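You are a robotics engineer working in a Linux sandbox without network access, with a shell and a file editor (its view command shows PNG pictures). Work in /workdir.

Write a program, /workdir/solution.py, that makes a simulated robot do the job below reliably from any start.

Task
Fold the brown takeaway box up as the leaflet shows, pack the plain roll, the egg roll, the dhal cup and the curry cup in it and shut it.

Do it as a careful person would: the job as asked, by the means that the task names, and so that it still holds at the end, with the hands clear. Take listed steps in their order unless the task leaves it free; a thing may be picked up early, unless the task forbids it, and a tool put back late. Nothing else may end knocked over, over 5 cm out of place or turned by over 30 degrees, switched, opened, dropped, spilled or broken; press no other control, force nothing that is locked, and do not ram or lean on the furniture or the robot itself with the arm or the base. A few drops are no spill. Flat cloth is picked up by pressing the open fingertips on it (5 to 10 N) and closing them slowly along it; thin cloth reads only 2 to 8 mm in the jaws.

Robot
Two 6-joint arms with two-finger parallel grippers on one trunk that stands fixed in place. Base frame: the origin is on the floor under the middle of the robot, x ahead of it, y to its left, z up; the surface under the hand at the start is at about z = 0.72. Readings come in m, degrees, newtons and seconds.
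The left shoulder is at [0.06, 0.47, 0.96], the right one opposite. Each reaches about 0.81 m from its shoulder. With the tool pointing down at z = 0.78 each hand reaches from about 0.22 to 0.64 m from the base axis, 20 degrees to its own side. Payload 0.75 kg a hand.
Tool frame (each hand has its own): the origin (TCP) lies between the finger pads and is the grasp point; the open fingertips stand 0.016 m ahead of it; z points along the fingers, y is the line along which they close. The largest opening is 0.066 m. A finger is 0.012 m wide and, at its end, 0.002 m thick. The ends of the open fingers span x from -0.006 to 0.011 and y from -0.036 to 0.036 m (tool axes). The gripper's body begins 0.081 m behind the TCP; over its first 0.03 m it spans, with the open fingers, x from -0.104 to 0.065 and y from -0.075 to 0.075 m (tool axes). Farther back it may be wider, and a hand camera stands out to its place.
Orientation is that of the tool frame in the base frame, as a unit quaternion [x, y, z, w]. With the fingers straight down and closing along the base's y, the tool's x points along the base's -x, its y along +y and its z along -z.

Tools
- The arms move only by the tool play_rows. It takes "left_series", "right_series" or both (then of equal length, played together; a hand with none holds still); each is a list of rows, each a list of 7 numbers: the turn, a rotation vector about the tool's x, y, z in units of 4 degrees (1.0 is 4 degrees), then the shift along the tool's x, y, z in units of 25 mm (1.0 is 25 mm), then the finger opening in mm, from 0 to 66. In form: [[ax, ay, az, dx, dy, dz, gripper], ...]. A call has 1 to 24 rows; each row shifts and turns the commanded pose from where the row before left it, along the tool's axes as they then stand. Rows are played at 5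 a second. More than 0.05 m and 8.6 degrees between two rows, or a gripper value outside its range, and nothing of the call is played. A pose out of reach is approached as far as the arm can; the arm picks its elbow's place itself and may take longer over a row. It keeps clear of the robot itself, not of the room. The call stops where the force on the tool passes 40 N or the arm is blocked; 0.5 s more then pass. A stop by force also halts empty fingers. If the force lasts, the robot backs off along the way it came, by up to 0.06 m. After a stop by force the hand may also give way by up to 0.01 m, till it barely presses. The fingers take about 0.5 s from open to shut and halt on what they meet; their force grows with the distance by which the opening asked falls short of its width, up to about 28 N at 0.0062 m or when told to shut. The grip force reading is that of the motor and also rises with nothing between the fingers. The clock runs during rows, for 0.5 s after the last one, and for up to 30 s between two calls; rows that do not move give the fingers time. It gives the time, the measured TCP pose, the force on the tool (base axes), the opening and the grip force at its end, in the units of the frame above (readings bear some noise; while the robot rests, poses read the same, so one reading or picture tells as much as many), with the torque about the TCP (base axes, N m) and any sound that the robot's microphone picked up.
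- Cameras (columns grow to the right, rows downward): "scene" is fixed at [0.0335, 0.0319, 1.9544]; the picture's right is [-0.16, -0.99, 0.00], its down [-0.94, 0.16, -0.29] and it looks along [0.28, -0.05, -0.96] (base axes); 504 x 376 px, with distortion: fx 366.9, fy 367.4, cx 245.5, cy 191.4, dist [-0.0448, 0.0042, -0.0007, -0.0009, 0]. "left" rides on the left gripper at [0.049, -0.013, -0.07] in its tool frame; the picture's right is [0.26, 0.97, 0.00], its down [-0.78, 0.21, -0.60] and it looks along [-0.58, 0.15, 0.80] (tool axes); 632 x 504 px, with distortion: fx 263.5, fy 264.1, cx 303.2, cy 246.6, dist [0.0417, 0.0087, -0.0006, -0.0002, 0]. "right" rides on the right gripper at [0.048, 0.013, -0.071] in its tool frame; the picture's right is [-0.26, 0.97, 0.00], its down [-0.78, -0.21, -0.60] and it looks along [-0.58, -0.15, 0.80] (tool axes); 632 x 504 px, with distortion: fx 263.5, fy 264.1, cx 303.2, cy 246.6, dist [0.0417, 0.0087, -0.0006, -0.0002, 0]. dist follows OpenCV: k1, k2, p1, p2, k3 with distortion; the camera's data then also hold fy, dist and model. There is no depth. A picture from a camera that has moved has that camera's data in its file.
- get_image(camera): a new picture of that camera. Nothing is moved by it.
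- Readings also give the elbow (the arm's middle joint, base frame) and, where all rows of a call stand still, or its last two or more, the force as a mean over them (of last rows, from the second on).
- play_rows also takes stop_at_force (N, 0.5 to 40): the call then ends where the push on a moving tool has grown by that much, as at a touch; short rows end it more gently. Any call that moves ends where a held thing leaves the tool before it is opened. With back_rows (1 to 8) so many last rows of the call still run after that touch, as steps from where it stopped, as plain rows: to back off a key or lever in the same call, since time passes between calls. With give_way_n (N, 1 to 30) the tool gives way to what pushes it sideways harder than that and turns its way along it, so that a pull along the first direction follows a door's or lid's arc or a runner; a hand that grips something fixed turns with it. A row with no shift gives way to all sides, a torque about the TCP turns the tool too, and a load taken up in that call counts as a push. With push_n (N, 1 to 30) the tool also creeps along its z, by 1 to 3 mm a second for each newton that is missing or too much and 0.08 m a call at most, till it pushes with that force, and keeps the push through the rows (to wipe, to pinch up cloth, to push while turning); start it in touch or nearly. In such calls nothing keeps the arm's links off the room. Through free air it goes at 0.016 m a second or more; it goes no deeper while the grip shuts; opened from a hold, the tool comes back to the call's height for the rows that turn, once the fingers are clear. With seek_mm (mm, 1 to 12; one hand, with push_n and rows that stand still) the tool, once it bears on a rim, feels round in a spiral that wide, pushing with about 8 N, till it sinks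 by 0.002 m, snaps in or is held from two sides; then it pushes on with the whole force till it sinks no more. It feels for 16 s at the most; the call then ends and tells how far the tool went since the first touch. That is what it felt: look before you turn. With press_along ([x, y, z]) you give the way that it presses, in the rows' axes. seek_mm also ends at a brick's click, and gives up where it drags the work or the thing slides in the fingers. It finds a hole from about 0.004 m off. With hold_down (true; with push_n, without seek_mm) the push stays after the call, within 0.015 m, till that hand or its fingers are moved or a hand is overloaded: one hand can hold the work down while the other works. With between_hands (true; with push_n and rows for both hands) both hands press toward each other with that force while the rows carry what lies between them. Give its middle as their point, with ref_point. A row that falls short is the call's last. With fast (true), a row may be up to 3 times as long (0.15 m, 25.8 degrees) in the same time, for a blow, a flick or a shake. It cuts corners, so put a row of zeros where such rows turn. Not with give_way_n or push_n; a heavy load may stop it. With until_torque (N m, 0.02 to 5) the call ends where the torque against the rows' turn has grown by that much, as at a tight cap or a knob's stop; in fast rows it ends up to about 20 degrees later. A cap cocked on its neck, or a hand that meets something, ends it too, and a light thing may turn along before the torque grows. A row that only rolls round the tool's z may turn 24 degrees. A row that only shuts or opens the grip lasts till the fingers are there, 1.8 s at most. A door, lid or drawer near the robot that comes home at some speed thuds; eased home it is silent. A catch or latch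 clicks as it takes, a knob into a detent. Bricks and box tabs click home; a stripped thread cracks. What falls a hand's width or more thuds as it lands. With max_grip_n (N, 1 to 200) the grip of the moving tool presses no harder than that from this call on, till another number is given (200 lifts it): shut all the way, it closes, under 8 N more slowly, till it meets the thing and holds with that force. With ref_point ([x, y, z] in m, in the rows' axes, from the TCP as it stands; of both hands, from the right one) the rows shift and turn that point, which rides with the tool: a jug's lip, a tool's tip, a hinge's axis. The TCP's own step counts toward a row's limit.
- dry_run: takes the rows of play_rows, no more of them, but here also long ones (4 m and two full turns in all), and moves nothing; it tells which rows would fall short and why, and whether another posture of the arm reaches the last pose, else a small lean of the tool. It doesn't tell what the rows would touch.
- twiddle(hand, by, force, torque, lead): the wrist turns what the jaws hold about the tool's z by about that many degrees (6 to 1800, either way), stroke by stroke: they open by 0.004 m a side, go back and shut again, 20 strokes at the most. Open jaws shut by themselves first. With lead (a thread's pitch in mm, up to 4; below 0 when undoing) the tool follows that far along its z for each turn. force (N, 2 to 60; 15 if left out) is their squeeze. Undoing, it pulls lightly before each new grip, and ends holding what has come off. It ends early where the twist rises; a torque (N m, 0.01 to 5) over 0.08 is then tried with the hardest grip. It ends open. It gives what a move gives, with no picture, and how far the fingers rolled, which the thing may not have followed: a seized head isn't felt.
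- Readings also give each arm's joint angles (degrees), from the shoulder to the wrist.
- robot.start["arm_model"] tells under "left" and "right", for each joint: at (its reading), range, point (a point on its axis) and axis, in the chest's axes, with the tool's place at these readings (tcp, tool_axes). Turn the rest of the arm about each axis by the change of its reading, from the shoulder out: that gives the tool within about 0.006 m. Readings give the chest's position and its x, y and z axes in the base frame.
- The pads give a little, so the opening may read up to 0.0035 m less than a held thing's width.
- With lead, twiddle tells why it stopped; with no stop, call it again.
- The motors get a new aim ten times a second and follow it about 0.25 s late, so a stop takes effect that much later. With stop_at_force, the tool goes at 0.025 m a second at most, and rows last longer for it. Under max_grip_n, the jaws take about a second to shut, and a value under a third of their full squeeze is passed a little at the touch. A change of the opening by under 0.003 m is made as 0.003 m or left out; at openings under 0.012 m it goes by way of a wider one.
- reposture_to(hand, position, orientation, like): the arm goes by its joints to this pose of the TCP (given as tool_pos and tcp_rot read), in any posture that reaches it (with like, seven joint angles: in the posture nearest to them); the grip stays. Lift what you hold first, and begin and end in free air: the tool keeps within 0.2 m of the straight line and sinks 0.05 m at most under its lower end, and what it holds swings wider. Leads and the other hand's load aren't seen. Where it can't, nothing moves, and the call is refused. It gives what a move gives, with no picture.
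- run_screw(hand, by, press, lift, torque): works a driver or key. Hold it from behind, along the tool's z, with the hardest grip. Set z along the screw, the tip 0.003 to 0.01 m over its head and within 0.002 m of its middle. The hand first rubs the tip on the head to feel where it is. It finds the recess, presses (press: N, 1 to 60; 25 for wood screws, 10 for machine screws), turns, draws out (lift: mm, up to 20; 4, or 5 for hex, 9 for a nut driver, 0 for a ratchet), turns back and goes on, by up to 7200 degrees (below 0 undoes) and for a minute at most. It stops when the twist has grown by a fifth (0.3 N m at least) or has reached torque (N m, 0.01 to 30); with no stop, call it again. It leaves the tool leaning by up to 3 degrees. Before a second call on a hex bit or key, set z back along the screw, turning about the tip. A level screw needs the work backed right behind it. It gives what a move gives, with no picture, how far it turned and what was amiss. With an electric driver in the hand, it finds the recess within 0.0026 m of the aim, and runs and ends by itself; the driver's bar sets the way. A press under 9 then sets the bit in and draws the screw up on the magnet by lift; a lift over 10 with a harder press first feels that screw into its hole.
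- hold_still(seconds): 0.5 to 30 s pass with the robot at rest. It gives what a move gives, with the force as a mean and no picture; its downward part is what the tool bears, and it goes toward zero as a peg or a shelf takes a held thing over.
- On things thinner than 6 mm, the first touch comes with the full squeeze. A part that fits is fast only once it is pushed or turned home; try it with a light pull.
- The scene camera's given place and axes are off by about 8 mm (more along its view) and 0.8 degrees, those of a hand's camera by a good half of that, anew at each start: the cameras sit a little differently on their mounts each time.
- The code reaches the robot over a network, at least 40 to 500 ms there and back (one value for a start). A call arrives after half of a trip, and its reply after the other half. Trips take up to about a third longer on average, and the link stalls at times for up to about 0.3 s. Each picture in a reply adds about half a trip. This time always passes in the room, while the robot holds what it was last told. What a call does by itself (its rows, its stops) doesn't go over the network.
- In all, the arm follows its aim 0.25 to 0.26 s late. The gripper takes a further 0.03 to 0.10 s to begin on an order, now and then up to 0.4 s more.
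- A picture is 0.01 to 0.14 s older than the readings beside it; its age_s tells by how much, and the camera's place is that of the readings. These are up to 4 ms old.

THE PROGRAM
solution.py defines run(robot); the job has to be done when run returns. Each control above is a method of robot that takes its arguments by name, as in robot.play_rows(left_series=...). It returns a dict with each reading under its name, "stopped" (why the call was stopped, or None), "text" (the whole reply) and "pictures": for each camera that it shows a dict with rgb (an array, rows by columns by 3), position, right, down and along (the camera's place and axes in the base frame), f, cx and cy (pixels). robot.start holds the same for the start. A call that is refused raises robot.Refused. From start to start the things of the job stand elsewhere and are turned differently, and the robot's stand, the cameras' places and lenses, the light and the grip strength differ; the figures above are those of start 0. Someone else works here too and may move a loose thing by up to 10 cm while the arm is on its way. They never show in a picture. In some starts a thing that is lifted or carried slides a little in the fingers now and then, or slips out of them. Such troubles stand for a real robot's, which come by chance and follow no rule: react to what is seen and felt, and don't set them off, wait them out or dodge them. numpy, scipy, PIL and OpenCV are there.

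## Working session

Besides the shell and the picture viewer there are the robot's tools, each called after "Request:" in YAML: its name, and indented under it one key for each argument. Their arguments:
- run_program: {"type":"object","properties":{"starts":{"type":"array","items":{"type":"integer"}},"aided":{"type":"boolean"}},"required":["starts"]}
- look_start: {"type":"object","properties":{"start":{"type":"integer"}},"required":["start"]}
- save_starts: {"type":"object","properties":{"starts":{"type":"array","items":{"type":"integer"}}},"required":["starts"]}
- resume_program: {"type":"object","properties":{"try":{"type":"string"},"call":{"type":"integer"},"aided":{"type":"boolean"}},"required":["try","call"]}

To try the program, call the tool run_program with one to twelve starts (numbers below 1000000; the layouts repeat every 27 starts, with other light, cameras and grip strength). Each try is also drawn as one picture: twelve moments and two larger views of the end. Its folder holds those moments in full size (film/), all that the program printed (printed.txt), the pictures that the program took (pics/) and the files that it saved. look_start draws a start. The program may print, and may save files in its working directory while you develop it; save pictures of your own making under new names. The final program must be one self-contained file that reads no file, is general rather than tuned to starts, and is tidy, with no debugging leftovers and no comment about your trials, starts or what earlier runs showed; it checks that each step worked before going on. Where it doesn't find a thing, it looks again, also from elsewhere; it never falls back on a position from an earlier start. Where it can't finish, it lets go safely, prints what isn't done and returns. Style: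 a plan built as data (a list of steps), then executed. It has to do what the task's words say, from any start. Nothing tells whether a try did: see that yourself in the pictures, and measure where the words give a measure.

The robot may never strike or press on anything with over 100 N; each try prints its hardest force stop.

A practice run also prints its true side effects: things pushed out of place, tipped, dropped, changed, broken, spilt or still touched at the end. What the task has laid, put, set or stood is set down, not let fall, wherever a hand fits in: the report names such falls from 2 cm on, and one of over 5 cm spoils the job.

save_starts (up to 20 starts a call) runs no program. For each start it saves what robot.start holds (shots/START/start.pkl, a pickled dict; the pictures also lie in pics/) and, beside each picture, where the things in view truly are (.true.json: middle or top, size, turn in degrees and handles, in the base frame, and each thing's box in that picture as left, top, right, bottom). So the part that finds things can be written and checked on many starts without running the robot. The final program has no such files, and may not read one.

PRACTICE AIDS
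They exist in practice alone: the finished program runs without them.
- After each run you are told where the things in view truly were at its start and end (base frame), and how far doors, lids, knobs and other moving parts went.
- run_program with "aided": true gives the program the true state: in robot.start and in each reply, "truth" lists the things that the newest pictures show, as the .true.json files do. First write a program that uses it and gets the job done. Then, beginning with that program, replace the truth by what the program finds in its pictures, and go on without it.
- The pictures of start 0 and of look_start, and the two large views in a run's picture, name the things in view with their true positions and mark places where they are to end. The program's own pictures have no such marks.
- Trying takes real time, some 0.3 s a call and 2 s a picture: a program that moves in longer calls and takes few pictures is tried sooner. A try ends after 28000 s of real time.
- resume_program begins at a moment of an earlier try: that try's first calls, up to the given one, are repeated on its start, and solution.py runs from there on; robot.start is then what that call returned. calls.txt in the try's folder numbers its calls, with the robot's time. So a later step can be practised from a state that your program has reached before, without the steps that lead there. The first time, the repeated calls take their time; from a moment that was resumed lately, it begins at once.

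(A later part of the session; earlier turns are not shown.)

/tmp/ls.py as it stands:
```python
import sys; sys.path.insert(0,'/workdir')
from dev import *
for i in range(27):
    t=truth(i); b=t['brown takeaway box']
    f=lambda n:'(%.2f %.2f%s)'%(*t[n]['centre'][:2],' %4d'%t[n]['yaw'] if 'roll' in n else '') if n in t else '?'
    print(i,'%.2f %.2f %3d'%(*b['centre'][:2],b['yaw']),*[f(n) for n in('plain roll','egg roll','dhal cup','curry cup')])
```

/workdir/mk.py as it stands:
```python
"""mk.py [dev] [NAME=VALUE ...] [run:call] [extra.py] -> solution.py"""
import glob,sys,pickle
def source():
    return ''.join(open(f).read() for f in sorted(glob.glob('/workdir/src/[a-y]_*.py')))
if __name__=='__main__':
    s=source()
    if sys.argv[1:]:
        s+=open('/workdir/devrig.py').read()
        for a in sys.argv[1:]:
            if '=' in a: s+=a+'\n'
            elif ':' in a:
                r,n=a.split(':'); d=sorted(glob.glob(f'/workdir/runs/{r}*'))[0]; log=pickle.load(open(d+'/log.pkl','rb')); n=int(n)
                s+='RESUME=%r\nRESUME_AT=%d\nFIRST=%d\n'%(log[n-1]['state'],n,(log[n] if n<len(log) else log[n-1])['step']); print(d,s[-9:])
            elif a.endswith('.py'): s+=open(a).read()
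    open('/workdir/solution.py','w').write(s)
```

```bash
cd /workdir; cat src/h_lid.py src/i_pack.py src/j_plan.py
```

```text
def tilt_back(rig, degrees=84.0):
    """Takes the box by its front wall and tips it backward, so that the table bends the back wall's crease."""
    def grasp(side, height=0.0):
        return rig.belief.box() @ tip_at(tool_axes(-UP, side * Y_AXIS), (0, -0.0782, 0.014 + height))

    def tipped(side, a):
        box, start = rig.belief.box(), grasp(side)
        lead = about(apply(start, TIP), -box[:3, 0], min(a, 4))
        return about(apply(box, (0, HALF_DEPTH, -CARD / 2)), -box[:3, 0], a) @ lead @ start

    side = rig.choose(HAND, (1, -1), lambda side: [grasp(side, 0.07)] + [tipped(side, a) for a in np.arange(0, degrees + 1, 7)])
    rig.travel(HAND, grasp(side, 0.07), 0.035, 0.09)
    rig.look(HAND)
    rig.play(HAND, line(rig.aimed(HAND), grasp(side, 0.05), 0.01) + [grasp(side, height) for height in (0.035, 0.02, 0.01)], 0.035)
    rig.trim(HAND)
    rig.play(HAND, [grasp(side)] * 5, [0.035] + [0] * 4, max_grip_n=200)
    rig.play(HAND, [tipped(side, a) for a in np.arange(0, degrees + 1, 4)], 0)
    rig.wait(8)
    back = np.arange(degrees, -1, -4)
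    rig.play(HAND, [tipped(side, a) for a in back] + [grasp(side)] * 3, [0] * len(back) + [0.03] * 3)
    rig.play(HAND, [grasp(side, height) for height in (0.01, 0.025, 0.045, 0.065, 0.085)], 0.03)
    rig.view(HAND, rig.belief.box()[:3, 3], [(turn(UP, slant) @ X_AXIS, 90, 0.3) for slant in (0, -20, 20)])
    rig.review({"back wall": 33})
    if flap_angle(rig, "back wall") < 20:
        raise Trouble("the back wall does not stay up")


LID = 0.1528


def heading(degrees):
    return np.array([np.cos(np.radians(degrees)), np.sin(np.radians(degrees))])


def on_lid(wall, lid, along):
    """A point (out, up) of the lid's outer face that far from its crease, at these angles of the back wall and the lid."""
    return WALL * heading(wall) + along * heading(wall + lid) + CARD / 2 * heading(wall + lid - 90)


def on_flap(wall, lid, flap, along):
    return WALL * heading(wall) + LID * heading(wall + lid) + along * heading(wall + lid + flap) + CARD / 2 * heading(wall + lid + flap - 90)


def shut_lid(rig):
    """The left hand leads the lid over by its far corner and holds it by the hinge; the right braces the box and tucks the flap in."""
    def left(lean, point, which, opening, side=None):
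        """The front (1) or the rear (-1) fingertip at a point."""
        side = side or chosen
        axes = turn(-Y_AXIS, lean) @ tool_axes(-UP, side * X_AXIS)
        return hinge(rig, "back wall") @ tip_at(axes, (point[0], 0, point[1]), finger(-side * which, opening)), opening

    def right(point, elevation, slant=None):
        G = hinge(rig, "back wall")
        return tip_at(pointing(turn(UP, aslant if slant is None else slant) @ G[:3, 0], elevation), apply(G, (point[0], 0, point[1])))

    def fork(wall, lid, side=None):
        opening = np.interp(wall + lid, [72, 86], [OPEN, 0.04])
        return left(max(wall + lid - 150, -72), on_lid(wall, lid, LID - 0.02), -1, opening, side)

    def astride(lid, side=None):
        front, rear = on_lid(90, lid, 0.048), np.array([CARD / 2 + 0.001, WALL - 0.014])
        return left(-np.degrees(np.arctan2(*np.abs(front - rear)[::-1])), front, 1, np.linalg.norm(front - rear), side)

    def plane(force):
        return np.asarray(force, float) @ hinge(rig, "back wall")[:3, [0, 2]].T

    def lead(stations, force=(0, 0)):
        return rig.course(HAND, [T for T, _ in stations], [g for _, g in stations], plane(force))

    def go(*args):
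        rig.drive({HAND: lead(*args)})

    def bearing(lid, along):
        return 0.3 / along * heading(lid + 180)

    start, flap = flap_angle(rig, "back wall"), flap_angle(rig, "lid flap")
    raising = [(wall, 0) for wall in np.linspace(start, 90, 12)] + [(90, lid) for lid in np.linspace(4, 44, 11)]
    brace = np.array([-2 * HALF_DEPTH - 0.008, 0.035])
    aslant = rig.choose("right", (0, -15, 15, -30, 30), lambda slant: [right(brace + (-0.03, 0.08), 45, slant), right(brace, 45, slant), right(on_flap(90, 75, 105, 0.026), 30, slant)])
    chosen = rig.choose(HAND, (1, -1), lambda side: [fork(*p, side)[0] for p in raising] + [astride(lid, side)[0] for lid in range(44, 95, 10)])
    rig.travel(HAND, fork(start, 0)[0] @ frame(p=-UP * 0.08), OPEN, 0.2)
    rig.look(HAND)
    rig.travel("right", right(brace - (0.03, 0), 45), 0, 0.1)
    rig.look("right")
    rig.go("right", right(brace, 45), step=0.01)
    rig.go(HAND, fork(start - 2, 0)[0] @ frame(p=-UP * 0.03), step=0.015)
    rig.go(HAND, fork(start - 2, 0)[0], step=0.015)
    for part in np.array_split(np.array(raising), 2):
        go([fork(*p) for p in part])
    far, near = on_lid(90, 44, LID - 0.02), on_lid(90, 44, 0.048)
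    go([left(lean, far, -1, 0.04) for lean in np.linspace(-20, -54, 6)] + [left(-54, far, -1, opening) for opening in (0.03, 0.02, 0.01, 0, 0)], bearing(44, 0.13))
    alongs = np.linspace(0.125, 0.048, 9)
    go([left(lean, on_lid(90, 44, along), 1, 0) for lean, along in zip(np.linspace(-50, -25, 9), alongs)],
       [bearing(44, along) + 0.08 / along * heading(-46) for along in alongs])
    go([left(-25, near, 1, opening) for opening in np.linspace(0.01, OPEN, 6)] + [left(lean, near, 1, OPEN) for lean in np.linspace(-30, -54, 5)], bearing(44, 0.048))
    go([astride(lid) for lid in np.linspace(44, 61, 6)], np.linspace(bearing(44, 0.048), (-1, -7.5), 6))
    rig.go("right", right(brace + (-0.05, 0.03), 40))
    rig.go("right", right(on_flap(90, 61, flap, 0.027) + (-0.08, 0.01), 45))
    for name, angle, doubt in (("back wall", 90, 2), ("lid", 61, 5), ("lid flap", flap, 4)):
        rig.belief.expect(name, angle, doubt)
    rig.review(camera="right")
    now = flap_angle(rig, "back wall"), flap_angle(rig, "lid"), flap_angle(rig, "lid flap")
    touch = on_flap(*now, 0.03) + 0.003 * heading(sum(now) - 90)
    rig.go("right", right(touch + (-0.03, 0.02), 32))
    rig.go("right", right(touch + (0.003, 0.008), 32), step=0.012)
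    rig.trim("right")
    sag = dict(rig.sag)

    def tuck(*ends, count=5):
        lids, flaps, pushes = np.linspace(ends[0], ends[-1], count).T
        points = [on_flap(90, lid, angle, 0.03) + 0.0026 * heading(lid + angle) for lid, angle in zip(lids, flaps)]
        push = np.outer(pushes, heading(-10))
        rig.drive({"right": rig.course("right", [right(point, 32) for point in points], 0, plane(push)),
                   HAND: lead([astride(lid) for lid in lids], (-1, -7) - push * (0.9, 0))})

    def insist(station):
        for _ in range(3):
            if max(abs(rig.miss(hand) @ rig.belief.box()[:3, 1]) for hand in HANDS) < 0.002:
                break
            for hand in HANDS:
                rig.trim(hand)
            tuck(station, count=2)

    tuck((now[1], now[2], 0), (63, 82, 4))
    tuck((64, 87, 4.5), (68, 104, 5.5))
    insist((68, 104, 5.5))
    tuck((69.5, 104, 5.5), (77, 105, 5.5), count=6)
    rig.sag = sag
    last = on_flap(90, 77, 105, 0.03) + (-0.0026, 0)
    rig.drive({"right": rig.course("right", [right(last + (-off, off / 2), 32) for off in (0.002, 0.005, 0.009, 0.015, 0.03)], 0, plane(np.outer([5, 3, 1, 0, 0], heading(-10)))),
               HAND: lead([astride(lid) for lid in (78, 79, 80, 80, 80)], np.c_[[-5, -3, -1, 0, 0], [-8] * 5])})
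    go([astride(lid) for lid in np.linspace(82, 93, 6)], (0, -11))
    rig.wait(5)
    rig.go(HAND, rig.aimed(HAND) @ frame(p=-UP * 0.02), step=0.005)
    rig.go(HAND, rig.aimed(HAND) @ frame(p=-UP * 0.08))
    rig.park(HAND)
    rig.view("right", rig.belief.box()[:3, 3], [(turn(UP, slant) @ Y_AXIS, elevation, 0.25) for elevation in (70, 60, 50) for slant in (-30, 0)])
    for name, angle in {"back wall": 88, "lid flap": 85, "right lid wing": 90, "left lid wing": 90}.items():
        rig.belief.expect(name, angle, 3)
    rig.review({"lid": 93}, "right")
    rig.park("right")
    if flap_angle(rig, "lid") + flap_angle(rig, "back wall") < 174:
        raise Trouble("the lid does not stay down")


# ---------------------------------------------------------------- moving the box

def locked(rig):
    return flap_angle(rig, "inner wall") > 85


def food_rim(name, T):
    """Points round a thing's outline."""
    size = (ROLL if "roll" in name else CUP) / 2
    a = np.radians(np.arange(0, 360, 15))
    ring = np.c_[np.cos(a), np.sin(a), 0 * a]
    return apply(T, (np.clip(1.3 * ring, -1, 1) if "roll" in name else ring) * size)


def in_box(rig, point):
    x, y, _ = apply(inverse(rig.belief.box()), point)
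    return abs(x) < HALF_WIDTH and abs(y) < HALF_DEPTH


def good_place(rig, wanted, front):
    """Where both arms reach the box well: square, safely on the table, at the wanted y or, if that is more, `front` from the food."""
    x = max(0.415, rig.edge + 0.115)
    rims = [food_rim(name, T) for name, T in rig.food.items() if not in_box(rig, T[:3, 3])]
    return on_table(x, max([wanted] + [py + front for rim in rims for px, py, _ in rim if abs(px - x) < 0.11]), 0, TABLE + CARD / 2)


def bring_box(rig, wanted=0.24, front=0.21):
    """Slides the box to a good place by one of its upright walls."""
    target = good_place(rig, wanted, front)
    off = gap(target, rig.belief.box())
    walls = ["front wall"] if locked(rig) else [name for name in ("left side", "right side") if flap_angle(rig, name) > 60]
    if not walls or (abs(off[0]) < 0.016 and -0.025 < off[1] < 0.016 and abs(np.degrees(off[5])) < 6):
        return

    def grasp(box, name, side, pitch, height=0.0):
        wall = inverse(rig.belief.box()) @ hinge(rig, name) @ frame(turn(Y_AXIS, 90 - flap_angle(rig, name)))
        middle = (-0.0033 * locked(rig), 0, 0.032 + height)
        return box @ wall @ tip_at(turn(X_AXIS, pitch) @ tool_axes(-UP, side * X_AXIS), middle)

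    options = [(name, side, pitch) for pitch in (0, 15, -15) for name in walls for side in (1, -1)]
    hold = rig.choose(HAND, options, lambda hold: [grasp(box, *hold, height) for box in (rig.belief.box(), target) for height in (0.05, 0)])
    rig.travel(HAND, grasp(rig.belief.box(), *hold, 0.05), 0.04, 0.18 if flap_angle(rig, "back wall") > 20 else 0.11)
    rig.look(HAND)
    box = rig.belief.box()
    rig.play(HAND, [grasp(box, *hold, height) for height in (0.04, 0.025, 0.012, 0.004, 0)], 0.03)
    rig.trim(HAND)
    rig.play(HAND, [grasp(box, *hold)] * 4, 0, max_grip_n=200)
    if not 0.001 < rig.width(HAND) < 0.014:
        raise Trouble("the wall is not in the fingers")
    rig.play(HAND, [grasp(T, *hold) for T in line(box, target, 0.012, 3.0)] + [grasp(target, *hold)] * 2, 0)
    rig.belief.place_box(on_table(*target[:2, 3], yaw_of(target)), 0.005, 2)
    rig.play(HAND, [grasp(target, *hold, height) for height in (0, 0, 0, 0.012, 0.03, 0.055)], [0.012, 0.02, 0.02, 0.025, 0.04, OPEN])
    rig.review()


# ---------------------------------------------------------------- packing

PLACES = {"plain roll": (0.052, 0.002), "egg roll": (-0.052, 0.002), "dhal cup": (0.0, -0.025), "curry cup": (0.0, 0.035)}
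GENTLE_GRIP, HOVER, FOUND = 4.0, 0.068, 0.34


def width_of(name):
    return (ROLL if "roll" in name else CUP)[0]


def holding(name, spin, pitch, lean, along):
    """The tool's frame in that of a thing that it holds."""
    height, depth = (0.0135, 0.005) if "roll" in name else (0.025, 0.012)
    return tip_at(turn(UP, spin) @ turn(Y_AXIS, lean) @ pointing(Y_AXIS, 90 - pitch), (0, along, height + 0.0002 * abs(lean)), TIP - UP * depth)


def clearance(rig, name, points):
    """How far points stand from the other food and from the box's walls."""
    gaps = [0.05]
    for other, T in rig.food.items():
        if other != name:
            x, y, z = np.abs(apply(inverse(T), points)).T
            aside = np.hypot(x, np.maximum(y - 0.042, 0)) - 0.021 if "roll" in other else np.hypot(x, y) - CUP[0] / 2
            gaps += list(np.maximum(aside, z - CUP[2]))
    x, y, z = np.abs(apply(inverse(rig.belief.box()), points)).T
    return min(gaps + list(np.maximum(np.abs(np.maximum(x - HALF_WIDTH, y - HALF_DEPTH + 0.003)) - 0.003, z - WALL)))


def finger_room(rig, name, T):
    """The clearance of the fingers round a thing, with the tool at this pose."""
    fingers = [TIP + (x * (0.005 + 0.2 * up), side * (width_of(name) / 2 + 0.005 + 0.42 * up), -up)
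               for x in (-1, 1) for side in (-1, 1) for up in (0, 0.015, 0.04)]
    return clearance(rig, name, apply(T, fingers))


def holds(rig, name, steepest):
    """The ways to take a thing where it lies, leaning by no more than that; the upright and roomy ones first."""
    def cost(way):
        return np.abs(way) @ (0, 1, 2, 3000) - 5000 * min(finger_room(rig, name, rig.food[name] @ holding(name, *way)), 0.005)

    pitches = [pitch for pitch in (0, 8, -8, 15, -15, 22, 29, 36) if pitch <= steepest]
    if "cup" in name:
        return sorted(product(range(0, 360, 15), pitches, [0], [0]), key=cost)
    return sorted(product((0, 180), pitches, (0, 5, -5, 10, -10, 14, -14), (0, 0.015, -0.015) if steepest > 15 else [0]), key=cost)


def reaches(rig, hand, *poses):
    return rig.posture(hand, [raised(T, height) for T in poses for height in (0, HOVER)])[1] > 3.5


def into_box(rig, name):
    """The left hand's way to take a thing and the thing's frame in the box, or None where it can't."""
    for way in holds(rig, name, 15):
        T = holding(name, *way)
        if abs(way[2]) < 6 and reaches(rig, HAND, rig.food[name] @ T):
            for spin in (0, 180) if "roll" in name else (120, 60, -120, -60):
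                place = on_table(*PLACES[name], spin - way[0], CARD / 2)
                if reaches(rig, HAND, rig.food[name] @ T, rig.belief.box() @ place @ T):
                    return way, place
    return None


def into_reach(rig, name):
    """A hand, its way to take a thing, and a free place from which the left hand can then take it."""
    here, box = rig.food[name], rig.belief.box()
    places = [on_table(x, y, yaw, TABLE) for x in np.arange(rig.edge + 0.04, 0.56, 0.02)
              for y in np.arange(-0.1, box[1, 3] - HALF_DEPTH - 0.02, 0.02) for yaw in range(0, 360, 30)
              if np.linalg.norm((x, y) - SHOULDERS[HAND][:2]) < 0.585]
    places = [T for T in places if food_rim(name, T)[:, 0].min() > rig.edge + 0.015 and clearance(rig, name, food_rim(name, T)) > 0.012]
    places.sort(key=lambda T: np.linalg.norm(gap(here, T) * (1, 1, 0, 0, 0, 0.03)))
    for way in holds(rig, name, 36):
        hold = holding(name, *way)
        for hand in HANDS:
            if reaches(rig, hand, here @ hold):
                for T in places:
                    if reaches(rig, hand, T @ hold) and finger_room(rig, name, T @ hold) > 0.004 and reaches(rig, hand, here @ hold, T @ hold):
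                        return hand, way, T
    raise Trouble(f"no hand reaches the {name}")


def see_food(rig, camera, picture, name, centre, reach):
    """Notes where a picture shows a thing, and tells whether it does."""
    T, misfit = find_food(picture, rig.eye(camera, picture), name, centre, reach)
    if in_box(rig, T[:3, 3]):
        T, misfit = find_food(picture, rig.eye(camera, picture), name, T[:2, 3], 0.01, CARD)
    if misfit > FOUND + 0.12 * in_box(rig, T[:3, 3]):
        return False
    if name in rig.food and ("cup" in name or T[:3, 0] @ rig.food[name][:3, 0] < 0):
        T = T @ frame(turn(UP, yaw_of(rig.food[name]) - yaw_of(T) if "cup" in name else 180))
    rig.food[name] = T
    return True


def seek_food(rig, names):
    """Looks for things from overhead, then through the hands' cameras. Returns those that are still missing."""
    for camera, place in (("scene", None), ("right", (0.45, -0.08)), (HAND, (0.45, 0.08)), (HAND, rig.belief.box()[:2, 3])):
        if camera == "scene":
            for hand in HANDS:
                rig.park(hand)
        else:
            way = np.r_[place - SHOULDERS[camera][:2], 0]
            rig.view(camera, np.r_[place, TABLE], [(way, elevation, 0.34) for elevation in (95, 85, 75, 65)])
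        picture = rig.picture(camera)
        names = [name for name in names if not see_food(rig, camera, picture, name, (0.48, 0.1), 0.32)]
        if camera == "right":
            rig.park(camera)
        if not names:
            break
    for name in names:
        rig.food.pop(name, None)
    return names


def pick_up(rig, hand, name, way):
    """Takes a thing and lifts it clear of the box's walls."""
    hold, expected = holding(name, *way), rig.food[name]
    rig.travel(hand, raised(expected @ hold, HOVER), OPEN, 0.12)
    if not see_food(rig, hand, rig.picture(hand), name, expected[:2, 3], 0.05):
        raise Trouble(f"the {name} is not where it was")
    off = gap(expected, rig.food[name])
    if np.linalg.norm(off[:3]) > 0.025 or abs(np.degrees(off[5])) > 15:
        raise Trouble(f"the {name} has moved")
    T, opening = rig.food[name] @ hold, min(width_of(name) + (0.01 if in_box(rig, expected[:3, 3]) else 0.016), OPEN)
    rig.play(hand, [raised(T, height) for height in (0.055, 0.042, 0.032, 0.026)], opening)
    rig.trim(hand)
    rig.play(hand, [raised(T, height) for height in (0.018, 0.01, 0.004, 0)], opening)
    rig.grip(hand, 0, 8, max_grip_n=GENTLE_GRIP)
    if not -0.01 < rig.width(hand) - width_of(name) < 0.005:
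        raise Trouble(f"the {name} is not in the fingers")
    rig.play(hand, [raised(T, height) for height in (0.004, 0.012, 0.025, 0.04, 0.055, HOVER)], carrying=True)


def put_down(rig, hand, name, way, place):
    """Lowers a held thing from above its place and lets go of it."""
    T, opening = place @ holding(name, *way), width_of(name) + 0.007
    rig.play(hand, [raised(T, height) for height in (HOVER, 0.055, 0.042, 0.034)], carrying=True)
    rig.trim(hand)
    rig.play(hand, [raised(T, height) for height in (0.027, 0.02, 0.013, 0.007, 0.003, 0, -0.001)], carrying=True)
    rig.food[name] = place
    rig.play(hand, [raised(T, height) for height in (0, 0, 0, 0.004, 0.012, 0.025, 0.045, HOVER, HOVER)], [opening] * 7 + [OPEN] * 2)
    if not see_food(rig, hand, rig.picture(hand), name, place[:2, 3], 0.03):
        raise Trouble(f"the {name} is not where it was put")


def packed(rig, name):
    off = gap(rig.belief.box() @ on_table(*PLACES[name], 0), rig.food[name])
    return abs(off[0]) < 0.009 and abs(off[1]) < 0.012 and ("cup" in name or abs(np.sin(off[5])) < 0.15)


def pack(rig, name):
    """Puts a thing in its place in the box, by way of a place on the table where the left hand does not reach it."""
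    if name not in rig.food and seek_food(rig, [name]):
        raise Trouble(f"the {name} is nowhere to be seen")
    for _ in range(4):
        if packed(rig, name):
            return
        plan = into_box(rig, name)
        if plan is None:
            hand, way, place = into_reach(rig, name)
            rig.park(HANDS[hand == HAND])
            pick_up(rig, hand, name, way)
            rig.travel(hand, raised(place @ holding(name, *way), HOVER), clear=HOVER, carrying=True)
            put_down(rig, hand, name, way, place)
            rig.park("right")
        else:
            way, place = plan
            pick_up(rig, HAND, name, way)
            rig.travel(HAND, raised(rig.belief.box() @ place @ holding(name, *way), HOVER), clear=HOVER, carrying=True)
            rig.look(HAND)
            put_down(rig, HAND, name, way, rig.belief.box() @ place)
    if not packed(rig, name):
        raise Trouble(f"the {name} does not lie in its place")


# ---------------------------------------------------------------- the job

def find_mounts(rig):
    """Finds where each hand's camera truly sits, from the open fingers in its picture."""
    for hand in HANDS:
        rig.park(hand)
        picture = rig.picture(hand)
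        nominal = inverse(links(hand, rig.joints(hand))[0]) @ picture.pose
        first = Picture(rig.robot.start["pictures"][hand])
        fits = [find_mount(picture, nominal, rig.width(hand)), find_mount(first, nominal, rig.robot.start[hand + "_width"])]
        rig.belief.mounts[hand] = min(fits, key=lambda fit: fit[1])[0]


def find_box(rig):
    """Seeks the box all over the table from overhead, and else through the left hand's camera."""
    for hand in HANDS:
        rig.park(hand)
    picture = rig.picture("scene")
    rig.edge = near_edge(picture, rig.eye("scene", picture))
    rig.belief.unsettle(0.1, 30)
    try:
        rig.look("scene", picture=picture, reach=0.3)
    except Trouble:
        rig.view(HAND, rig.belief.box()[:3, 3], [(X_AXIS, elevation, 0.4) for elevation in (95, 80, 65)])
        rig.look(HAND, reach=0.25)


def survey(rig):
    """Finds the box and the food, and learns from several sides of the box how far each arm's readings are off."""
    find_mounts(rig)
    rig.belief.place_box(on_table(0.45, 0.25, 0), 0.1, 30)
    find_box(rig)
    seek_food(rig, FOOD)
    for hand, y, views in (("right", -0.12, ((60, 85, 0.34), (90, 70, 0.3), (70, 60, 0.26))),
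                           (HAND, 0.03, ((0, 90, 0.36), (-90, 90, 0.28), (80, 100, 0.28), (0, 65, 0.26)))):
        for bearing, elevation, distance in views:
            rig.view(hand, apply(rig.belief.box(), (0, y, 0)),
                     [(turn(UP, bearing) @ X_AXIS, elevation - less, distance + less / 400) for less in range(0, 51, 10)])
            rig.look(hand, reach=0.05)
        rig.park("right")


def fold_first_side(rig):
    """Raises the side that lies handier, so that the box can be moved by it."""
    if max(flap_angle(rig, name) for name in ("right side", "left side")) < 60:
        fold_flap(rig, "right side" if rig.belief.box()[0, 3] < 0.43 else "left side", 86)


def recover(rig):
    """Lets go, lifts the hands clear and finds the things anew."""
    let_go(rig)
    find_box(rig)
    seek_food(rig, FOOD)


def let_go(rig):
    for hand in HANDS:
        opening = min(rig.width(hand) + 0.012, OPEN)
        rig.grip(hand, opening, max_grip_n=200)
        away = rig.aimed(hand) @ frame(p=-UP * 0.06)
        if apply(rig.aimed(hand), TIP)[2] < TABLE + 0.2 and rig.solve(hand, [away]):
            rig.go(hand, away, step=0.012)


PLAN = [
    ("look over the table", survey),
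    ("fold a side up", fold_first_side),
    ("set the blank square", bring_box),
    ("fold the right side up", fold_flap, "right side", 86),
    ("fold the left side up", fold_flap, "left side", 86),
    ("set the blank square", bring_box),
    ("fold the right front ear in", fold_ear, "right front ear"),
    ("fold the left front ear in", fold_ear, "left front ear"),
    ("fold the right back ear in", fold_ear, "right back ear"),
    ("fold the left back ear in", fold_ear, "left back ear"),
    ("set the box square", bring_box),
    ("fold the front wall up", tilt_box),
    ("bring the box near the right arm", bring_box, 0.2, 0.135),
    ("fold the wall top and the inner wall over", roll_over),
    ("set the box square", bring_box, 0.21),
    ("fold the right lid wing up", fold_flap, "right lid wing", 94),
    ("fold the left lid wing up", fold_flap, "left lid wing", 94),
    ("fold the lid flap up", fold_flap, "lid flap", 56),
    ("set the box square", bring_box, 0.21),
    ("fold the back wall up", tilt_back),
    ("look for the food", seek_food, FOOD),
    *[(f"pack the {name}", pack, name) for name in FOOD],
    ("bring the box near the right arm", bring_box, 0.16),
    ("shut the lid", shut_lid),
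]


def run(robot):
    rig = Rig(robot)
    for index, (title, action, *arguments) in enumerate(PLAN):
        for attempt in range(4):
            try:
                if attempt:
                    recover(rig)
                action(rig, *arguments)
                break
            except (Trouble, robot.Refused) as trouble:
                print(f"{title}: {trouble}")
        else:
            let_go(rig)
            print("Not done:", "; ".join(step[0] for step in PLAN[index:]))
            return
    print("The box is folded, packed and shut.")
```

```bash
cd /workdir; python3 mk.py dev TRIES=1 && python3 -c "import ast;ast.parse(open('solution.py').read())"; cat last.sh; cat pics.py; python3 /tmp/ls.py; ls runs | tail -3
```

```text
#!/bin/bash
d=$(ls -dt /workdir/runs/* | head -1); echo $d; tr -s ' ' < $d/out.txt | sed 's/\[ /[/g' | tail -n ${1:-200}; tail -5 $d/printed.txt
"""pics.py run_dir cols scale n1 n2 ... : montage of logged pictures (rotated upright), optional crop via CROP env"""
import sys,os,glob,pickle,cv2,numpy as np
d=sys.argv[1]
if d=='last': d=max(glob.glob('/workdir/runs/*'),key=os.path.getmtime)
elif not os.path.exists(d): d=sorted(glob.glob(f'/workdir/runs/{d}*'))[0]
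log=pickle.load(open(d+'/log.pkl','rb')); cols=int(sys.argv[2]); sc=float(sys.argv[3])
ns=[int(a) for a in sys.argv[4:]] or [k+1 for k,e in enumerate(log) if e['kind']=='pic']
ims=[]
for n in ns:
    e=log[n-1]; im=e['pic']['rgb'][:,:,::-1]
    if 'CROP' in os.environ: x0,y0,x1,y1=map(int,os.environ['CROP'].split(',')); im=im[y0:y1,x0:x1]
    if e['cam']!='scene': im=cv2.rotate(im,cv2.ROTATE_180)
    im=cv2.resize(np.ascontiguousarray(im),None,fx=sc,fy=sc,interpolation=cv2.INTER_CUBIC if sc>1 else cv2.INTER_AREA)
    cv2.putText(im,f"{n} {e['cam'][0]} {e['tag']}",(3,14),0,0.5,(0,255,255),1); ims.append(im)
h=max(i.shape[0] for i in ims); w=max(i.shape[1] for i in ims); M=np.zeros((-(-len(ims)//cols)*h,cols*w,3),np.uint8)
for k,i in enumerate(ims): M[k//cols*h:k//cols*h+i.shape[0],k%cols*w:k%cols*w+i.shape[1]]=i
cv2.imwrite('/workdir/v/a.png',M)
0 0.37 0.31   9 (0.62 0.07    6) (0.47 -0.03  -77) (0.46 0.05) (0.32 0.03)
1 0.39 0.24  34 (0.45 -0.04  -96) (0.57 -0.15  -89) (0.32 -0.04) (0.28 -0.13)
2 0.42 0.29 -15 (0.53 0.01  -86) (0.53 -0.09  -77) (0.39 -0.04) (0.30 -0.01)
3 0.39 0.30 -34 (0.52 0.05  -90) (0.51 -0.03  -85) (0.40 0.06) (0.32 0.05)
4 0.43 0.21  36 (0.58 -0.02  -11) (0.47 -0.14  -94) (0.40 -0.04) (0.34 -0.12)
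5 0.53 0.33  -7 (0.38 0.04  172) (0.60 0.06 -106) (0.47 0.05) (0.51 -0.03)
6 0.48 0.20  -4 (0.58 -0.04  -97) (0.53 -0.15  -81) (0.33 -0.11) (0.47 -0.06)
7 0.41 0.20  17 (0.56 -0.07  -88) (0.51 -0.14  101) (0.39 -0.07) (0.30 -0.10)
8 0.44 0.22  13 (0.48 -0.01  -80) (0.51 -0.09  -79) (0.30 -0.09) (0.29 -0.01)
9 0.44 0.22   4 (0.57 -0.08  -52) (0.44 -0.05 -177) (0.30 0.04) (0.29 -0.09)
10 0.48 0.18  -1 (0.59 -0.11 -108) (0.43 -0.12 -167) (0.34 -0.02) (0.35 -0.12)
11 0.50 0.26  13 (0.56 -0.01  -93) (0.42 0.02  -95) (0.30 -0.09) (0.39 -0.08)
12 0.38 0.17 -10 (0.42 -0.06   85) (0.57 -0.11   73) (0.34 -0.15) (0.45 -0.13)
13 0.49 0.26  -5 (0.57 0.01  -95) (0.62 -0.10  -90) (0.41 0.04) (0.46 -0.06)
14 0.38 0.25 -22 (0.51 0.01  -91) (0.43 -0.07   97) (0.32 -0.06) (0.63 -0.08)
15 0.38 0.24  11 (0.54 0.01 -106) (0.45 -0.10  -84) (0.33 -0.03) (0.43 -0.03)
16 0.47 0.19  18 (0.53 -0.05 -111) (0.58 -0.14  -90) (0.36 -0.05) (0.35 -0.15)
17 0.42 0.21  -3 (0.49 -0.04  -88) (0.55 -0.15  -91) (0.33 -0.10) (0.42 -0.11)
18 0.47 0.27  16 (0.50 0.01  -98) (0.55 -0.07  -79) (0.32 -0.09) (0.35 0.04)
19 0.44 0.34  10 (0.42 0.05  -93) (0.60 0.06  -90) (0.30 -0.01) (0.29 0.09)
20 0.40 0.23  22 (0.48 0.01  -90) (0.53 -0.08  -97) (0.42 -0.10) (0.32 -0.02)
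21 0.40 0.28  -1 (0.56 0.04   78) (0.57 -0.03  -89) (0.28 0.04) (0.39 -0.03)
22 0.41 0.18   3 (0.54 -0.07  -95) (0.55 -0.13  -87) (0.38 -0.05) (0.44 -0.14)
23 0.49 0.26  -9 (0.58 0.01   86) (0.59 -0.08  -81) (0.34 -0.07) (0.46 -0.06)
24 0.44 0.31 -18 (0.58 0.12  -89) (0.54 0.03 -108) (0.33 0.01) (0.40 0.03)
25 0.46 0.15  15 (0.56 -0.05  -90) (0.48 -0.16  -92) (0.36 -0.06) (0.35 -0.15)
26 0.44 0.21  -5 (0.56 -0.06  -84) (0.57 -0.14  -74) (0.29 -0.09) (0.39 -0.09)
065_start17
066_start17
067_start17
```

Request:
run_program:
  starts: [17]
  aided: true

```text
start 17: the program ran to its end; ended at 345 s after 154 calls; force stops 0; side effects: none; picture: runs/068_start17/film.png
truly, at the start (base frame, m): brown takeaway box middle [0.417, 0.207, 0.721], turned -3.0 degrees; plain roll middle [0.489, -0.044, 0.733], turned -88.0 degrees; brown takeaway box inside top [0.417, 0.209, 0.723], turned -3.0 degrees; egg roll middle [0.553, -0.154, 0.733], turned -91.0 degrees; dhal cup middle [0.33, -0.102, 0.734], turned 67.0 degrees; curry cup middle [0.422, -0.109, 0.734], turned -92.0 degrees; brown takeaway box front wall middle [0.413, 0.099, 0.721], turned to -0.0 degrees (shut 90.0, open 0.0); brown takeaway box wall top middle [0.411, 0.069, 0.721], turned to -0.0 degrees (shut 90.0, open 0.0); brown takeaway box left side middle [0.294, 0.213, 0.721], turned to -0.0 degrees (shut 90.0, open 0.0); brown takeaway box left front ear middle [0.29, 0.105, 0.721], turned to -0.0 degrees (shut 90.0, open 0.0); brown takeaway box inner wall middle [0.41, 0.04, 0.721], turned to -0.0 degrees (shut 90.0, open 0.0); brown takeaway box back wall middle [0.422, 0.316, 0.721], turned to -0.0 degrees (shut 90.0, open 0.0); brown takeaway box right side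 middle [0.54, 0.202, 0.721], turned to 0.0 degrees (shut 90.0, open 0.0); brown takeaway box right front ear middle [0.536, 0.095, 0.721], turned to -0.0 degrees (shut 90.0, open 0.0); brown takeaway box left back ear middle [0.299, 0.32, 0.721], turned to 0.0 degrees (shut 90.0, open 0.0); brown takeaway box right back ear middle [0.545, 0.31, 0.721], turned to 0.0 degrees (shut 90.0, open 0.0)
truly, at the end (base frame, m): brown takeaway box middle [0.359, 0.193, 0.722], turned 19.0 degrees; plain roll middle [0.489, -0.044, 0.733], turned -88.0 degrees; brown takeaway box inside top [0.358, 0.195, 0.724], turned 19.0 degrees; egg roll middle [0.553, -0.154, 0.733], turned -91.0 degrees; dhal cup middle [0.33, -0.102, 0.734], turned 67.0 degrees; curry cup middle [0.422, -0.109, 0.734], turned -92.0 degrees; brown takeaway box right front ear middle [0.508, 0.13, 0.733], turned to -4.3 degrees (shut 90.0, open 0.0); brown takeaway box right side middle [0.473, 0.232, 0.734], turned to 22.9 degrees (shut 90.0, open 0.0); brown takeaway box front wall middle [0.393, 0.091, 0.723], turned to 0.6 degrees (shut 90.0, open 0.0); brown takeaway box wall top middle [0.403, 0.062, 0.723], turned to 0.0 degrees (shut 90.0, open 0.0); brown takeaway box inner wall middle [0.412, 0.035, 0.724], turned to -0.0 degrees (shut 90.0, open 0.0); brown takeaway box left front ear middle [0.285, 0.059, 0.747], turned to -31.6 degrees (shut 90.0, open 0.0); brown takeaway box left side middle [0.266, 0.162, 0.748], turned to 87.8 degrees (shut 90.0, open 0.0); brown takeaway box back wall middle [0.324, 0.296, 0.722], turned to -0.0 degrees (shut 90.0, open 0.0); leaflet middle [0.77, 0.097, 0.841], turned -92.0 degrees; brown takeaway box left back ear middle [0.219, 0.255, 0.747],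 turned to -31.6 degrees (shut 90.0, open 0.0)
truly, parts that move: brown takeaway box front wall turns from 90 (shut) to 0 (open) degrees: -0 at the start, -0 to 1.2 on the way, 0.6 at the end; brown takeaway box wall top turns from 90 (shut) to 0 (open) degrees: -0 at the start, -0 to 0.1 on the way, 0 at the end; brown takeaway box left side turns from 90 (shut) to 0 (open) degrees: -0 at the start, -0 to 155.1 on the way, 87.8 at the end; brown takeaway box left front ear turns from 90 (shut) to 0 (open) degrees: -0 at the start, -59.6 to -0 on the way, -31.6 at the end; brown takeaway box inner wall turns from 90 (shut) to 0 (open) degrees: -0 at the start, -0 to -0 on the way, -0 at the end; brown takeaway box back wall turns from 90 (shut) to 0 (open) degrees: -0 at the start, -0.2 to 0.1 on the way, -0 at the end; brown takeaway box right side turns from 90 (shut) to 0 (open) degrees: 0 at the start, 0 to 151.5 on the way, 22.9 at the end; brown takeaway box right front ear turns from 90 (shut) to 0 (open) degrees: -0 at the start, -39.3 to 0.1 on the way, -4.3 at the end
```

```bash
cd /workdir; ./last.sh 200 | cut -c1-170
```

```text
/workdir/runs/068_start17
== 0 look over the table (after #0, 0s)
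#1 travel<park l 328,579,256 e0,0,-1 F4,2,1 w66.0/0 | box=417,207,-3 CC=422,-109,734,-92 DC=330,-102,734,67 ER=553,-154,733,-91 PR=489,-44,733,-88
#3 travel<park r 327,-578,256 e-1,1,-1 F5,-2,0 w66.0/0 |
#5 LOOK s m0.99 at 432,207,-2 err 15,0,0.8
#6 FOOD plain roll m0.14 at 506,-45,92 err 17,-1,0
#6 FOOD egg roll m0.21 at 571,-152,88 err 18,2,-1
#6 FOOD dhal cup m0.15 at 347,-103,0 err 17,-1,-0
#6 FOOD curry cup m0.24 at 439,-109,0 err 17,0,-0
#7 travel<survey r -40,-209,222 e-2,1,0 F-8,-11,-3 w66.0/0 |
#8 LOOK r m0.91 at 427,198,-2 err 10,-9,0.6
#9 travel<survey r 23,-247,158 e1,-1,0 F8,7,0 w66.0/0 |
#10 LOOK r m0.97 at 424,200,-2 err 7,-7,0.6
#11 travel<survey r -23,-238,113 e0,0,1 F2,0,3 w66.0/0 |
#12 LOOK r m0.95 at 422,202,-3 err 5,-5,0.4
#13 travel<park r -25,-754,256 e-2,1,-2 F5,-2,0 w66.0/0 |
#14 travel<park r -59,-784,257 e0,2,0 F4,-1,2 w66.0/0 |
#15 travel<survey l -85,45,246 e0,0,0 F-3,4,-2 w66.0/0 |
#16 LOOK l m0.98 at 423,202,-3 err 6,-5,0.3
#17 travel<survey l 16,86,169 e0,0,0 F-7,2,0 w66.0/0 |
#18 LOOK l m0.83 at 423,202,-3 err 6,-5,0.3
#19 travel<survey l -17,18,178 e0,-2,2 F6,-2,-1 w66.0/0 |
#20 travel<survey l -21,7,180 e0,-1,1 F6,-2,-1 w66.0/0 |
#21 LOOK l m1.00 at 423,202,-3 err 6,-5,0.2
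#22 travel<survey l -106,43,118 e0,0,0 F1,-1,3 w66.0/0 |
#23 LOOK l m0.92 at 424,202,-3 err 7,-5,-0.0
== 1 fold a side up (after #23, 43s)
#24 travel<fold_flap l 120,0,104 e-2,0,-5 F-8,5,0 w66.0/0 |
#25 travel<fold_flap l 120,0,73 e0,0,-1 F2,-1,2 w66.0/0 |
#26 LOOK l m0.78 at 423,203,-3 err 6,-4,-0.0
#27 land<stroke l 127,-1,9 e0,0,0 F-10,5,3 w66.0/0 |
#28 land<stroke l 125,0,0 e0,0,0 F-10,5,18 w65.3/0 |
#29 work<stroke l 122,1,1 e1,1,0 F1,1,16 w56.6/12 |
#30 work<stroke l 115,0,8 e-6,0,1 F12,-3,17 w53.4/13 | box=411,207,-2 RS=15
#31 work<stroke l 119,-1,1 e-7,-1,0 F-6,6,26 w66.0/0 | box=407,207,-2 RS=0
#32 leave<stroke l 122,-1,58 e-2,-1,-3 F0,0,-4 w66.0/0 |
#33 LOOK l m0.78 at 413,204,-3 err 6,-3,-0.8 RS=-1(0)
#34 land<stroke l 124,0,8 e0,0,0 F-5,3,3 w66.0/0 |
#35 land<stroke l 126,0,1 e1,0,1 F-2,3,16 w66.0/0 |
#36 work<stroke l 121,0,1 e0,0,1 F8,-2,17 w55.9/12 |
#37 work<stroke l 100,-3,19 e-10,-3,-5 F7,-2,22 w37.7/0 | box=398,206,-1
#38 work<stroke l 115,-1,15 e-10,-1,0 F-4,5,28 w64.4/0 | box=395,208,-2
#39 leave<stroke l 125,1,63 e1,1,1 F-8,4,0 w66.0/0 |
#40 LOOK l m0.76 at 401,204,-3 err 6,-4,-0.6 RS=-0(0)
#41 land<stroke l 124,0,9 e0,0,0 F-4,1,2 w66.0/0 |
#42 land<stroke l 127,-1,1 e2,-1,0 F-3,3,15 w66.0/0 |
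#43 work<stroke l 120,-1,1 e-1,-1,1 F6,-1,18 w55.4/13 |
#44 work<stroke l 116,0,9 e-5,0,1 F13,-3,19 w52.7/11 | box=388,207,-1 RS=14
#45 work<stroke l 118,-1,1 e-9,-1,-1 F-5,5,26 w66.0/0 | box=384,208,-2 RS=2
#46 leave<stroke l 123,-2,61 e-2,-2,-1 F-1,-1,-4 w66.0/0 |
#47 LOOK l m0.76 at 390,204,-2 err 5,-4,-0.3 RS=2(2)
#48 land<stroke l 124,1,9 e0,0,0 F-3,2,2 w66.0/0 |
#49 land<stroke l 128,-2,1 e3,-2,0 F-4,3,14 w66.0/0 |
#50 work<stroke l 121,-2,1 e0,-2,0 F6,-1,17 w54.5/12 |
#51 work<stroke l 105,-4,25 e-6,-4,1 F3,1,30 w49.9/11 | box=377,206,0 RS=56
#52 work<stroke l 119,-2,14 e-7,-2,0 F-4,5,28 w64.2/0 | box=375,207,0 RS=25
#53 leave<stroke l 127,1,62 e1,1,1 F-7,4,1 w66.0/0 |
#54 LOOK l m0.98 at 380,204,-1 err 5,-3,-0.9 RS=25(25)
#55 land<stroke l 124,1,10 e0,0,0 F-4,2,2 w62.1/0 |
#56 land<stroke l 121,-3,0 e-2,-3,0 F-1,2,19 w62.6/1 |
#57 work<stroke l 115,-3,1 e-3,-3,1 F2,2,15 w40.0/6 | box=373,207,-1 RS=34
#58 work<stroke l 112,-4,10 e0,0,0 F-1,1,3 w36.1/1 | RS=65 >> stopped in row 8 (left hand): the held thing left the tool; the commanded pose is now the measured one
#59 work<stroke l 108,-5,16 e-11,-5,0 F-4,4,30 w35.2/0 | RS=86
#60 work<stroke l 123,-4,11 e-14,-4,0 F-6,4,27 w65.1/0 | box=370,207,-1 RS=44
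#61 leave<stroke l 136,2,60 e-1,2,-2 F-8,3,1 w66.0/0 | box=372,207,0
#62 LOOK l m1.00 at 377,204,-1 err 5,-3,-0.9 RS=43(44)
#63 land<draw l 115,1,9 e-1,0,0 F-2,2,2 w51.3/0 |
#64 land<draw l 119,0,3 e2,0,1 F-1,1,15 w51.1/0 |
#65 work<draw l 92,2,4 e-1,2,1 F5,-1,6 w3.5/4 | box=366,209,1 RS=112
#66 draw<fold_flap |
#67 work<draw l 104,2,1 e-4,2,0 F-9,5,14 w34.3/2 | box=364,208,0 RS=64
#68 leave<draw l 108,0,76 e0,0,-1 F0,0,-4 w33.6/0 |
#69 LOOK l m0.78 at 369,208,-0 err 5,0,-0.3 RS=64(64)
#70 land<draw l 91,0,11 e0,0,0 F-2,1,2 w65.5/0 |
#71 land<draw l 94,-1,2 e2,-1,0 F3,0,18 w65.8/1 |
#72 work<draw l 73,-1,13 e0,0,0 F1,0,3 w17.9/2 | box=361,210,1 RBE=-4 RFE=-4 RS=136 >> stopped in row 15 (left hand): the held thing left the tool; the commanded pose is 
#73 work<draw l 69,0,10 e2,0,2 F9,-2,23 w19.8/0 | RBE=-9 RFE=-9 RS=139
#74 draw<fold_flap | box=359,209,1
#75 work<draw l 81,2,1 e-4,2,0 F-6,5,15 w51.7/1 | box=353,211,1 RBE=0 RFE=0 RS=81
#76 leave<draw l 79,2,72 e-6,2,-4 F-1,0,-4 w51.3/0 |
#77 LOOK l m0.94 at 359,209,0 err 6,-2,-0.7 RS=80(81)
#78 land<draw l 74,1,7 e-2,0,-1 F0,1,2 w60.3/0 |
#79 land<draw l 81,-1,2 e0,-1,0 F-4,2,17 w60.5/1 |
#80 work<draw l 63,-1,13 e4,-1,4 F8,-3,22 w22.1/8 | box=351,212,1 RBE=-16 RFE=-16 RS=144
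#81 draw<fold_flap | box=349,213,2 RBE=-40 RFE=-39 RS=152
#82 work<draw l 75,1,1 e-4,1,0 F-7,4,12 w54.1/2 | box=345,213,1 RBE=-17 RFE=-17 RS=89
#83 leave<draw l 79,2,76 e1,2,0 F1,0,-3 w53.6/0 |
#84 LOOK l m0.74 at 350,210,1 err 5,-3,-0.3 RS=88(89) RFE=-0(-17) RBE=0(-17)
== 2 set the blank square (after #84, 231s)
#85 travel<bring_box l 100,3,81 e0,1,0 F0,0,2 w41.6/0 |
#86 LOOK l m0.64 at 350,210,1 err 5,-3,-0.3 RFE=-0(-17) RBE=0(-17)
#87 bring_box l 97,-2,32 e0,0,0 F1,0,2 w29.4/0 |
#88 bring_box l 96,0,31 e-2,0,-1 F-3,1,2 w1.8/33 | box=342,215,1
#89 bring_box l 96,1,32 e-1,1,-1 F-8,3,2 w1.8/33 | box=412,246,1
#90 bring_box l 98,1,84 e-1,1,-3 F0,0,-3 w65.8/0 |
#91 LOOK l m0.72 at 417,242,0 err 5,-4,-0.6 RFE=-0(-17) RBE=0(-17)
== 3 fold the right side up (after #91, 245s)
== 4 fold the left side up (after #91, 245s)
#92 travel<fold_flap l -61,-18,117 e3,0,3 F6,-4,-2 w65.8/0 |
#93 travel<fold_flap l -120,-1,79 e0,0,1 F2,0,2 w65.8/0 |
#94 LOOK l m0.91 at 418,242,0 err 6,-4,-0.7
#95 land<stroke l -125,-2,11 e0,-1,0 F1,0,3 w65.8/0 |
#96 land<stroke l -126,0,0 e-1,0,0 F0,1,21 w65.5/0 |
#97 work<stroke l -121,-1,0 e0,-1,0 F-8,3,23 w55.9/13 |
#98 work<stroke l -119,0,7 e2,0,0 F-12,2,25 w55.0/13 | box=413,244,0 LS=16
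#99 work<stroke l -118,3,1 e8,3,-1 F4,-3,0 w66.0/0 | box=422,249,1 LS=0
#100 leave<stroke l -122,2,63 e3,2,2 F-1,-1,-4 w66.0/0 |
#101 LOOK l m0.90 at 427,245,0 err 6,-4,-0.8 LS=-0(0)
#102 land<stroke l -126,1,9 e0,0,0 F-2,1,2 w66.0/0 |
#103 land<stroke l -122,0,0 e3,0,0 F-1,4,17 w66.0/0 |
#104 work<stroke l -119,-1,1 e2,-1,0 F-6,3,24 w60.7/11 |
#105 work<stroke l -108,2,23 e-2,2,-3 F-12,-1,29 w49.5/13 | box=425,248,0 LS=58
#106 work<stroke l -110,3,14 e9,3,-1 F-1,-1,14 w64.4/0 | box=439,251,0 LS=28
#107 leave<stroke l -116,-1,64 e4,-1,2 F4,-2,-4 w66.0/0 |
#108 LOOK l m0.88 at 445,247,-0 err 6,-4,-0.2 LS=25(28)
#109 land<stroke l -121,-1,10 e1,0,0 F-4,2,3 w62.1/0 |
#110 land<stroke l -123,1,0 e0,1,0 F-1,-1,17 w62.1/0 |
#111 work<stroke l -113,0,1 e6,0,0 F-3,3,24 w40.7/6 | LS=42 RS=87
#112 work<stroke l -106,2,14 e13,2,-1 F-5,-1,25 w35.0/0 | LS=91
#113 work<stroke l -122,1,10 e14,1,-1 F6,-5,6 w65.8/0 | LS=47
#114 leave<stroke l -134,0,64 e2,0,2 F5,-3,-3 w66.0/0 |
#115 LOOK l m0.98 at 445,246,-1 err 6,-5,-0.7 LS=46(47)
#116 land<draw l -115,0,10 e0,0,0 F-3,1,2 w49.9/0 |
#117 land<draw l -116,0,1 e0,0,0 F-2,2,18 w49.7/0 |
#118 work<draw l -98,0,4 e-4,0,1 F-8,2,22 w4.6/2 | box=436,250,0 LS=116
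#119 draw<fold_flap |
#120 work<draw l -109,0,2 e-1,0,0 F4,-3,-2 w33.8/0 | box=440,251,0 LS=66
#121 leave<draw l -107,-1,78 e1,-1,2 F-1,1,-3 w33.8/0 |
#122 LOOK l m0.99 at 447,246,-1 err 7,-5,-0.9 LS=65(66) RBE=0(-17)
#123 land<draw l -92,1,10 e0,0,0 F-4,2,2 w65.8/0 |
#124 land<draw l -90,-2,2 e2,-2,0 F-3,1,22 w65.1/0 |
#125 work<draw l -74,-1,11 e0,0,0 F1,-1,2 w21.4/3 | box=438,250,0 LBE=-6 LFE=-6 LS=137 >> stopped in row 16 (left hand): the held thing left the tool; the commanded pose 
#126 work<draw l -71,0,10 e-4,0,1 F-13,4,27 w20.0/0 | box=441,250,0 LBE=-11 LFE=-11 LS=140
#127 draw<fold_flap |
#128 work<draw l -85,2,2 e0,2,0 F4,-3,-4 w51.7/0 | box=447,252,0 LBE=-1 LFE=-1 LS=81
#129 leave<draw l -85,2,78 e-1,2,2 F-1,0,-3 w51.7/0 |
#130 LOOK l m0.98 at 455,247,-1 err 8,-5,-0.5 LS=79(81) RBE=0(-17)
#131 land<draw l -81,2,10 e0,0,0 F-4,2,3 w61.6/0 |
#132 land<draw l -82,1,2 e0,1,0 F-4,3,17 w61.4/0 |
#133 work<draw l -67,2,14 e0,0,0 F-3,0,7 w8.3/4 | LBE=-47 LFE=-47 LS=152 >> stopped in row 16 (left hand): the held thing left the tool; the commanded pose is now the mea
#134 work<draw l -64,2,10 e-5,2,2 F-14,6,32 w19.6/12 | LBE=-37 LFE=-37 LS=150
#135 draw<fold_flap | box=451,251,0 LBE=-60 LFE=-60 LS=155
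#136 work<draw l -77,1,2 e1,1,0 F5,-4,1 w52.9/0 | box=455,251,0 LBE=-32 LFE=-32 LS=91
#137 leave<draw l -78,1,75 e-1,1,-1 F-1,-1,-4 w52.9/0 |
#138 LOOK l m0.87 at 462,249,-0 err 7,-3,-0.4 LS=89(91) LFE=0(-32) RBE=0(-17) LBE=0(-32)
== 5 set the blank square (after #138, 399s)
#139 travel<bring_box l -100,3,81 e0,1,0 F1,-1,2 w39.8/0 |
#140 LOOK l m0.75 at 462,249,-0 err 7,-3,-0.4 LFE=0(-32) RBE=0(-17) LBE=0(-32)
#141 bring_box l -95,1,30 e0,0,-1 F-1,0,2 w29.7/0 |
#142 bring_box l -98,0,32 e-1,0,0 F4,-1,-4 w1.8/33 | box=456,251,724,0,1 LS=89
#143 bring_box l -95,0,33 e2,0,1 F5,-2,-4 w1.8/33 | box=417,241,724,0,1
#144 bring_box l -98,-1,88 e0,-1,1 F0,1,-4 w65.8/0 | box=416,241,0
#145 LOOK l m0.81 at 421,239,-0 err 5,-2,-0.1 LFE=0(-32) RBE=0(-17) LBE=0(-32)
== 6 fold the right front ear in (after #145, 410s)
#146 travel<draw_ear l 25,-72,89 e-3,1,0 F-6,4,1 w65.8/0 |
#147 travel<draw_ear l 79,-95,77 e-1,0,0 F1,-1,2 w65.8/0 |
#148 LOOK l m0.76 at 421,238,-0 err 5,-3,-0.2 RFE=-0(-17) LFE=0(-32) RBE=0(-17)
#149 draw_ear<fold_ear l 93,-91,10 e11,5,5 F2,1,3 w66.0/0 | box=364,193,733,19,6 RBE=-4 RFE=0 RS=18
#150 draw_ear<fold_ear l 56,-78,2 e2,1,0 F4,-4,9 w8.3/0 | box=358,194,18 RBE=0 RS=0
#151 draw_ear<fold_ear | box=359,192,18
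#152 draw_ear<fold_ear l 71,-90,2 e3,5,0 F-8,7,9 w43.9/1 | box=359,194,19
#153 draw_ear<fold_ear l 68,-95,81 e0,0,-2 F1,1,-3 w43.7/0 | RBE=-3 RFE=-4 RS=23
#154 LOOK l m0.00 BAD at 418,230,-1 err 59,37,-20.4 RS=79(23) RFE=34(-4) LFE=0(-32)
#154 LOOK l m0.00 BAD at 431,231,4 err 72,38,-15.3 RS=72(23) RFE=64(-4) LFE=0(-32)
!! <run_path>.Trouble: the box does not show as it should
== end (after #154, 433s) RS=23 LS=88 RFE=-4 LFE=-32 RBE=-3 LBE=-32 FW=1 WT=0 IW=-0 BW=-0 lid=-0 RLW=0 LLW=0 LF=0
```

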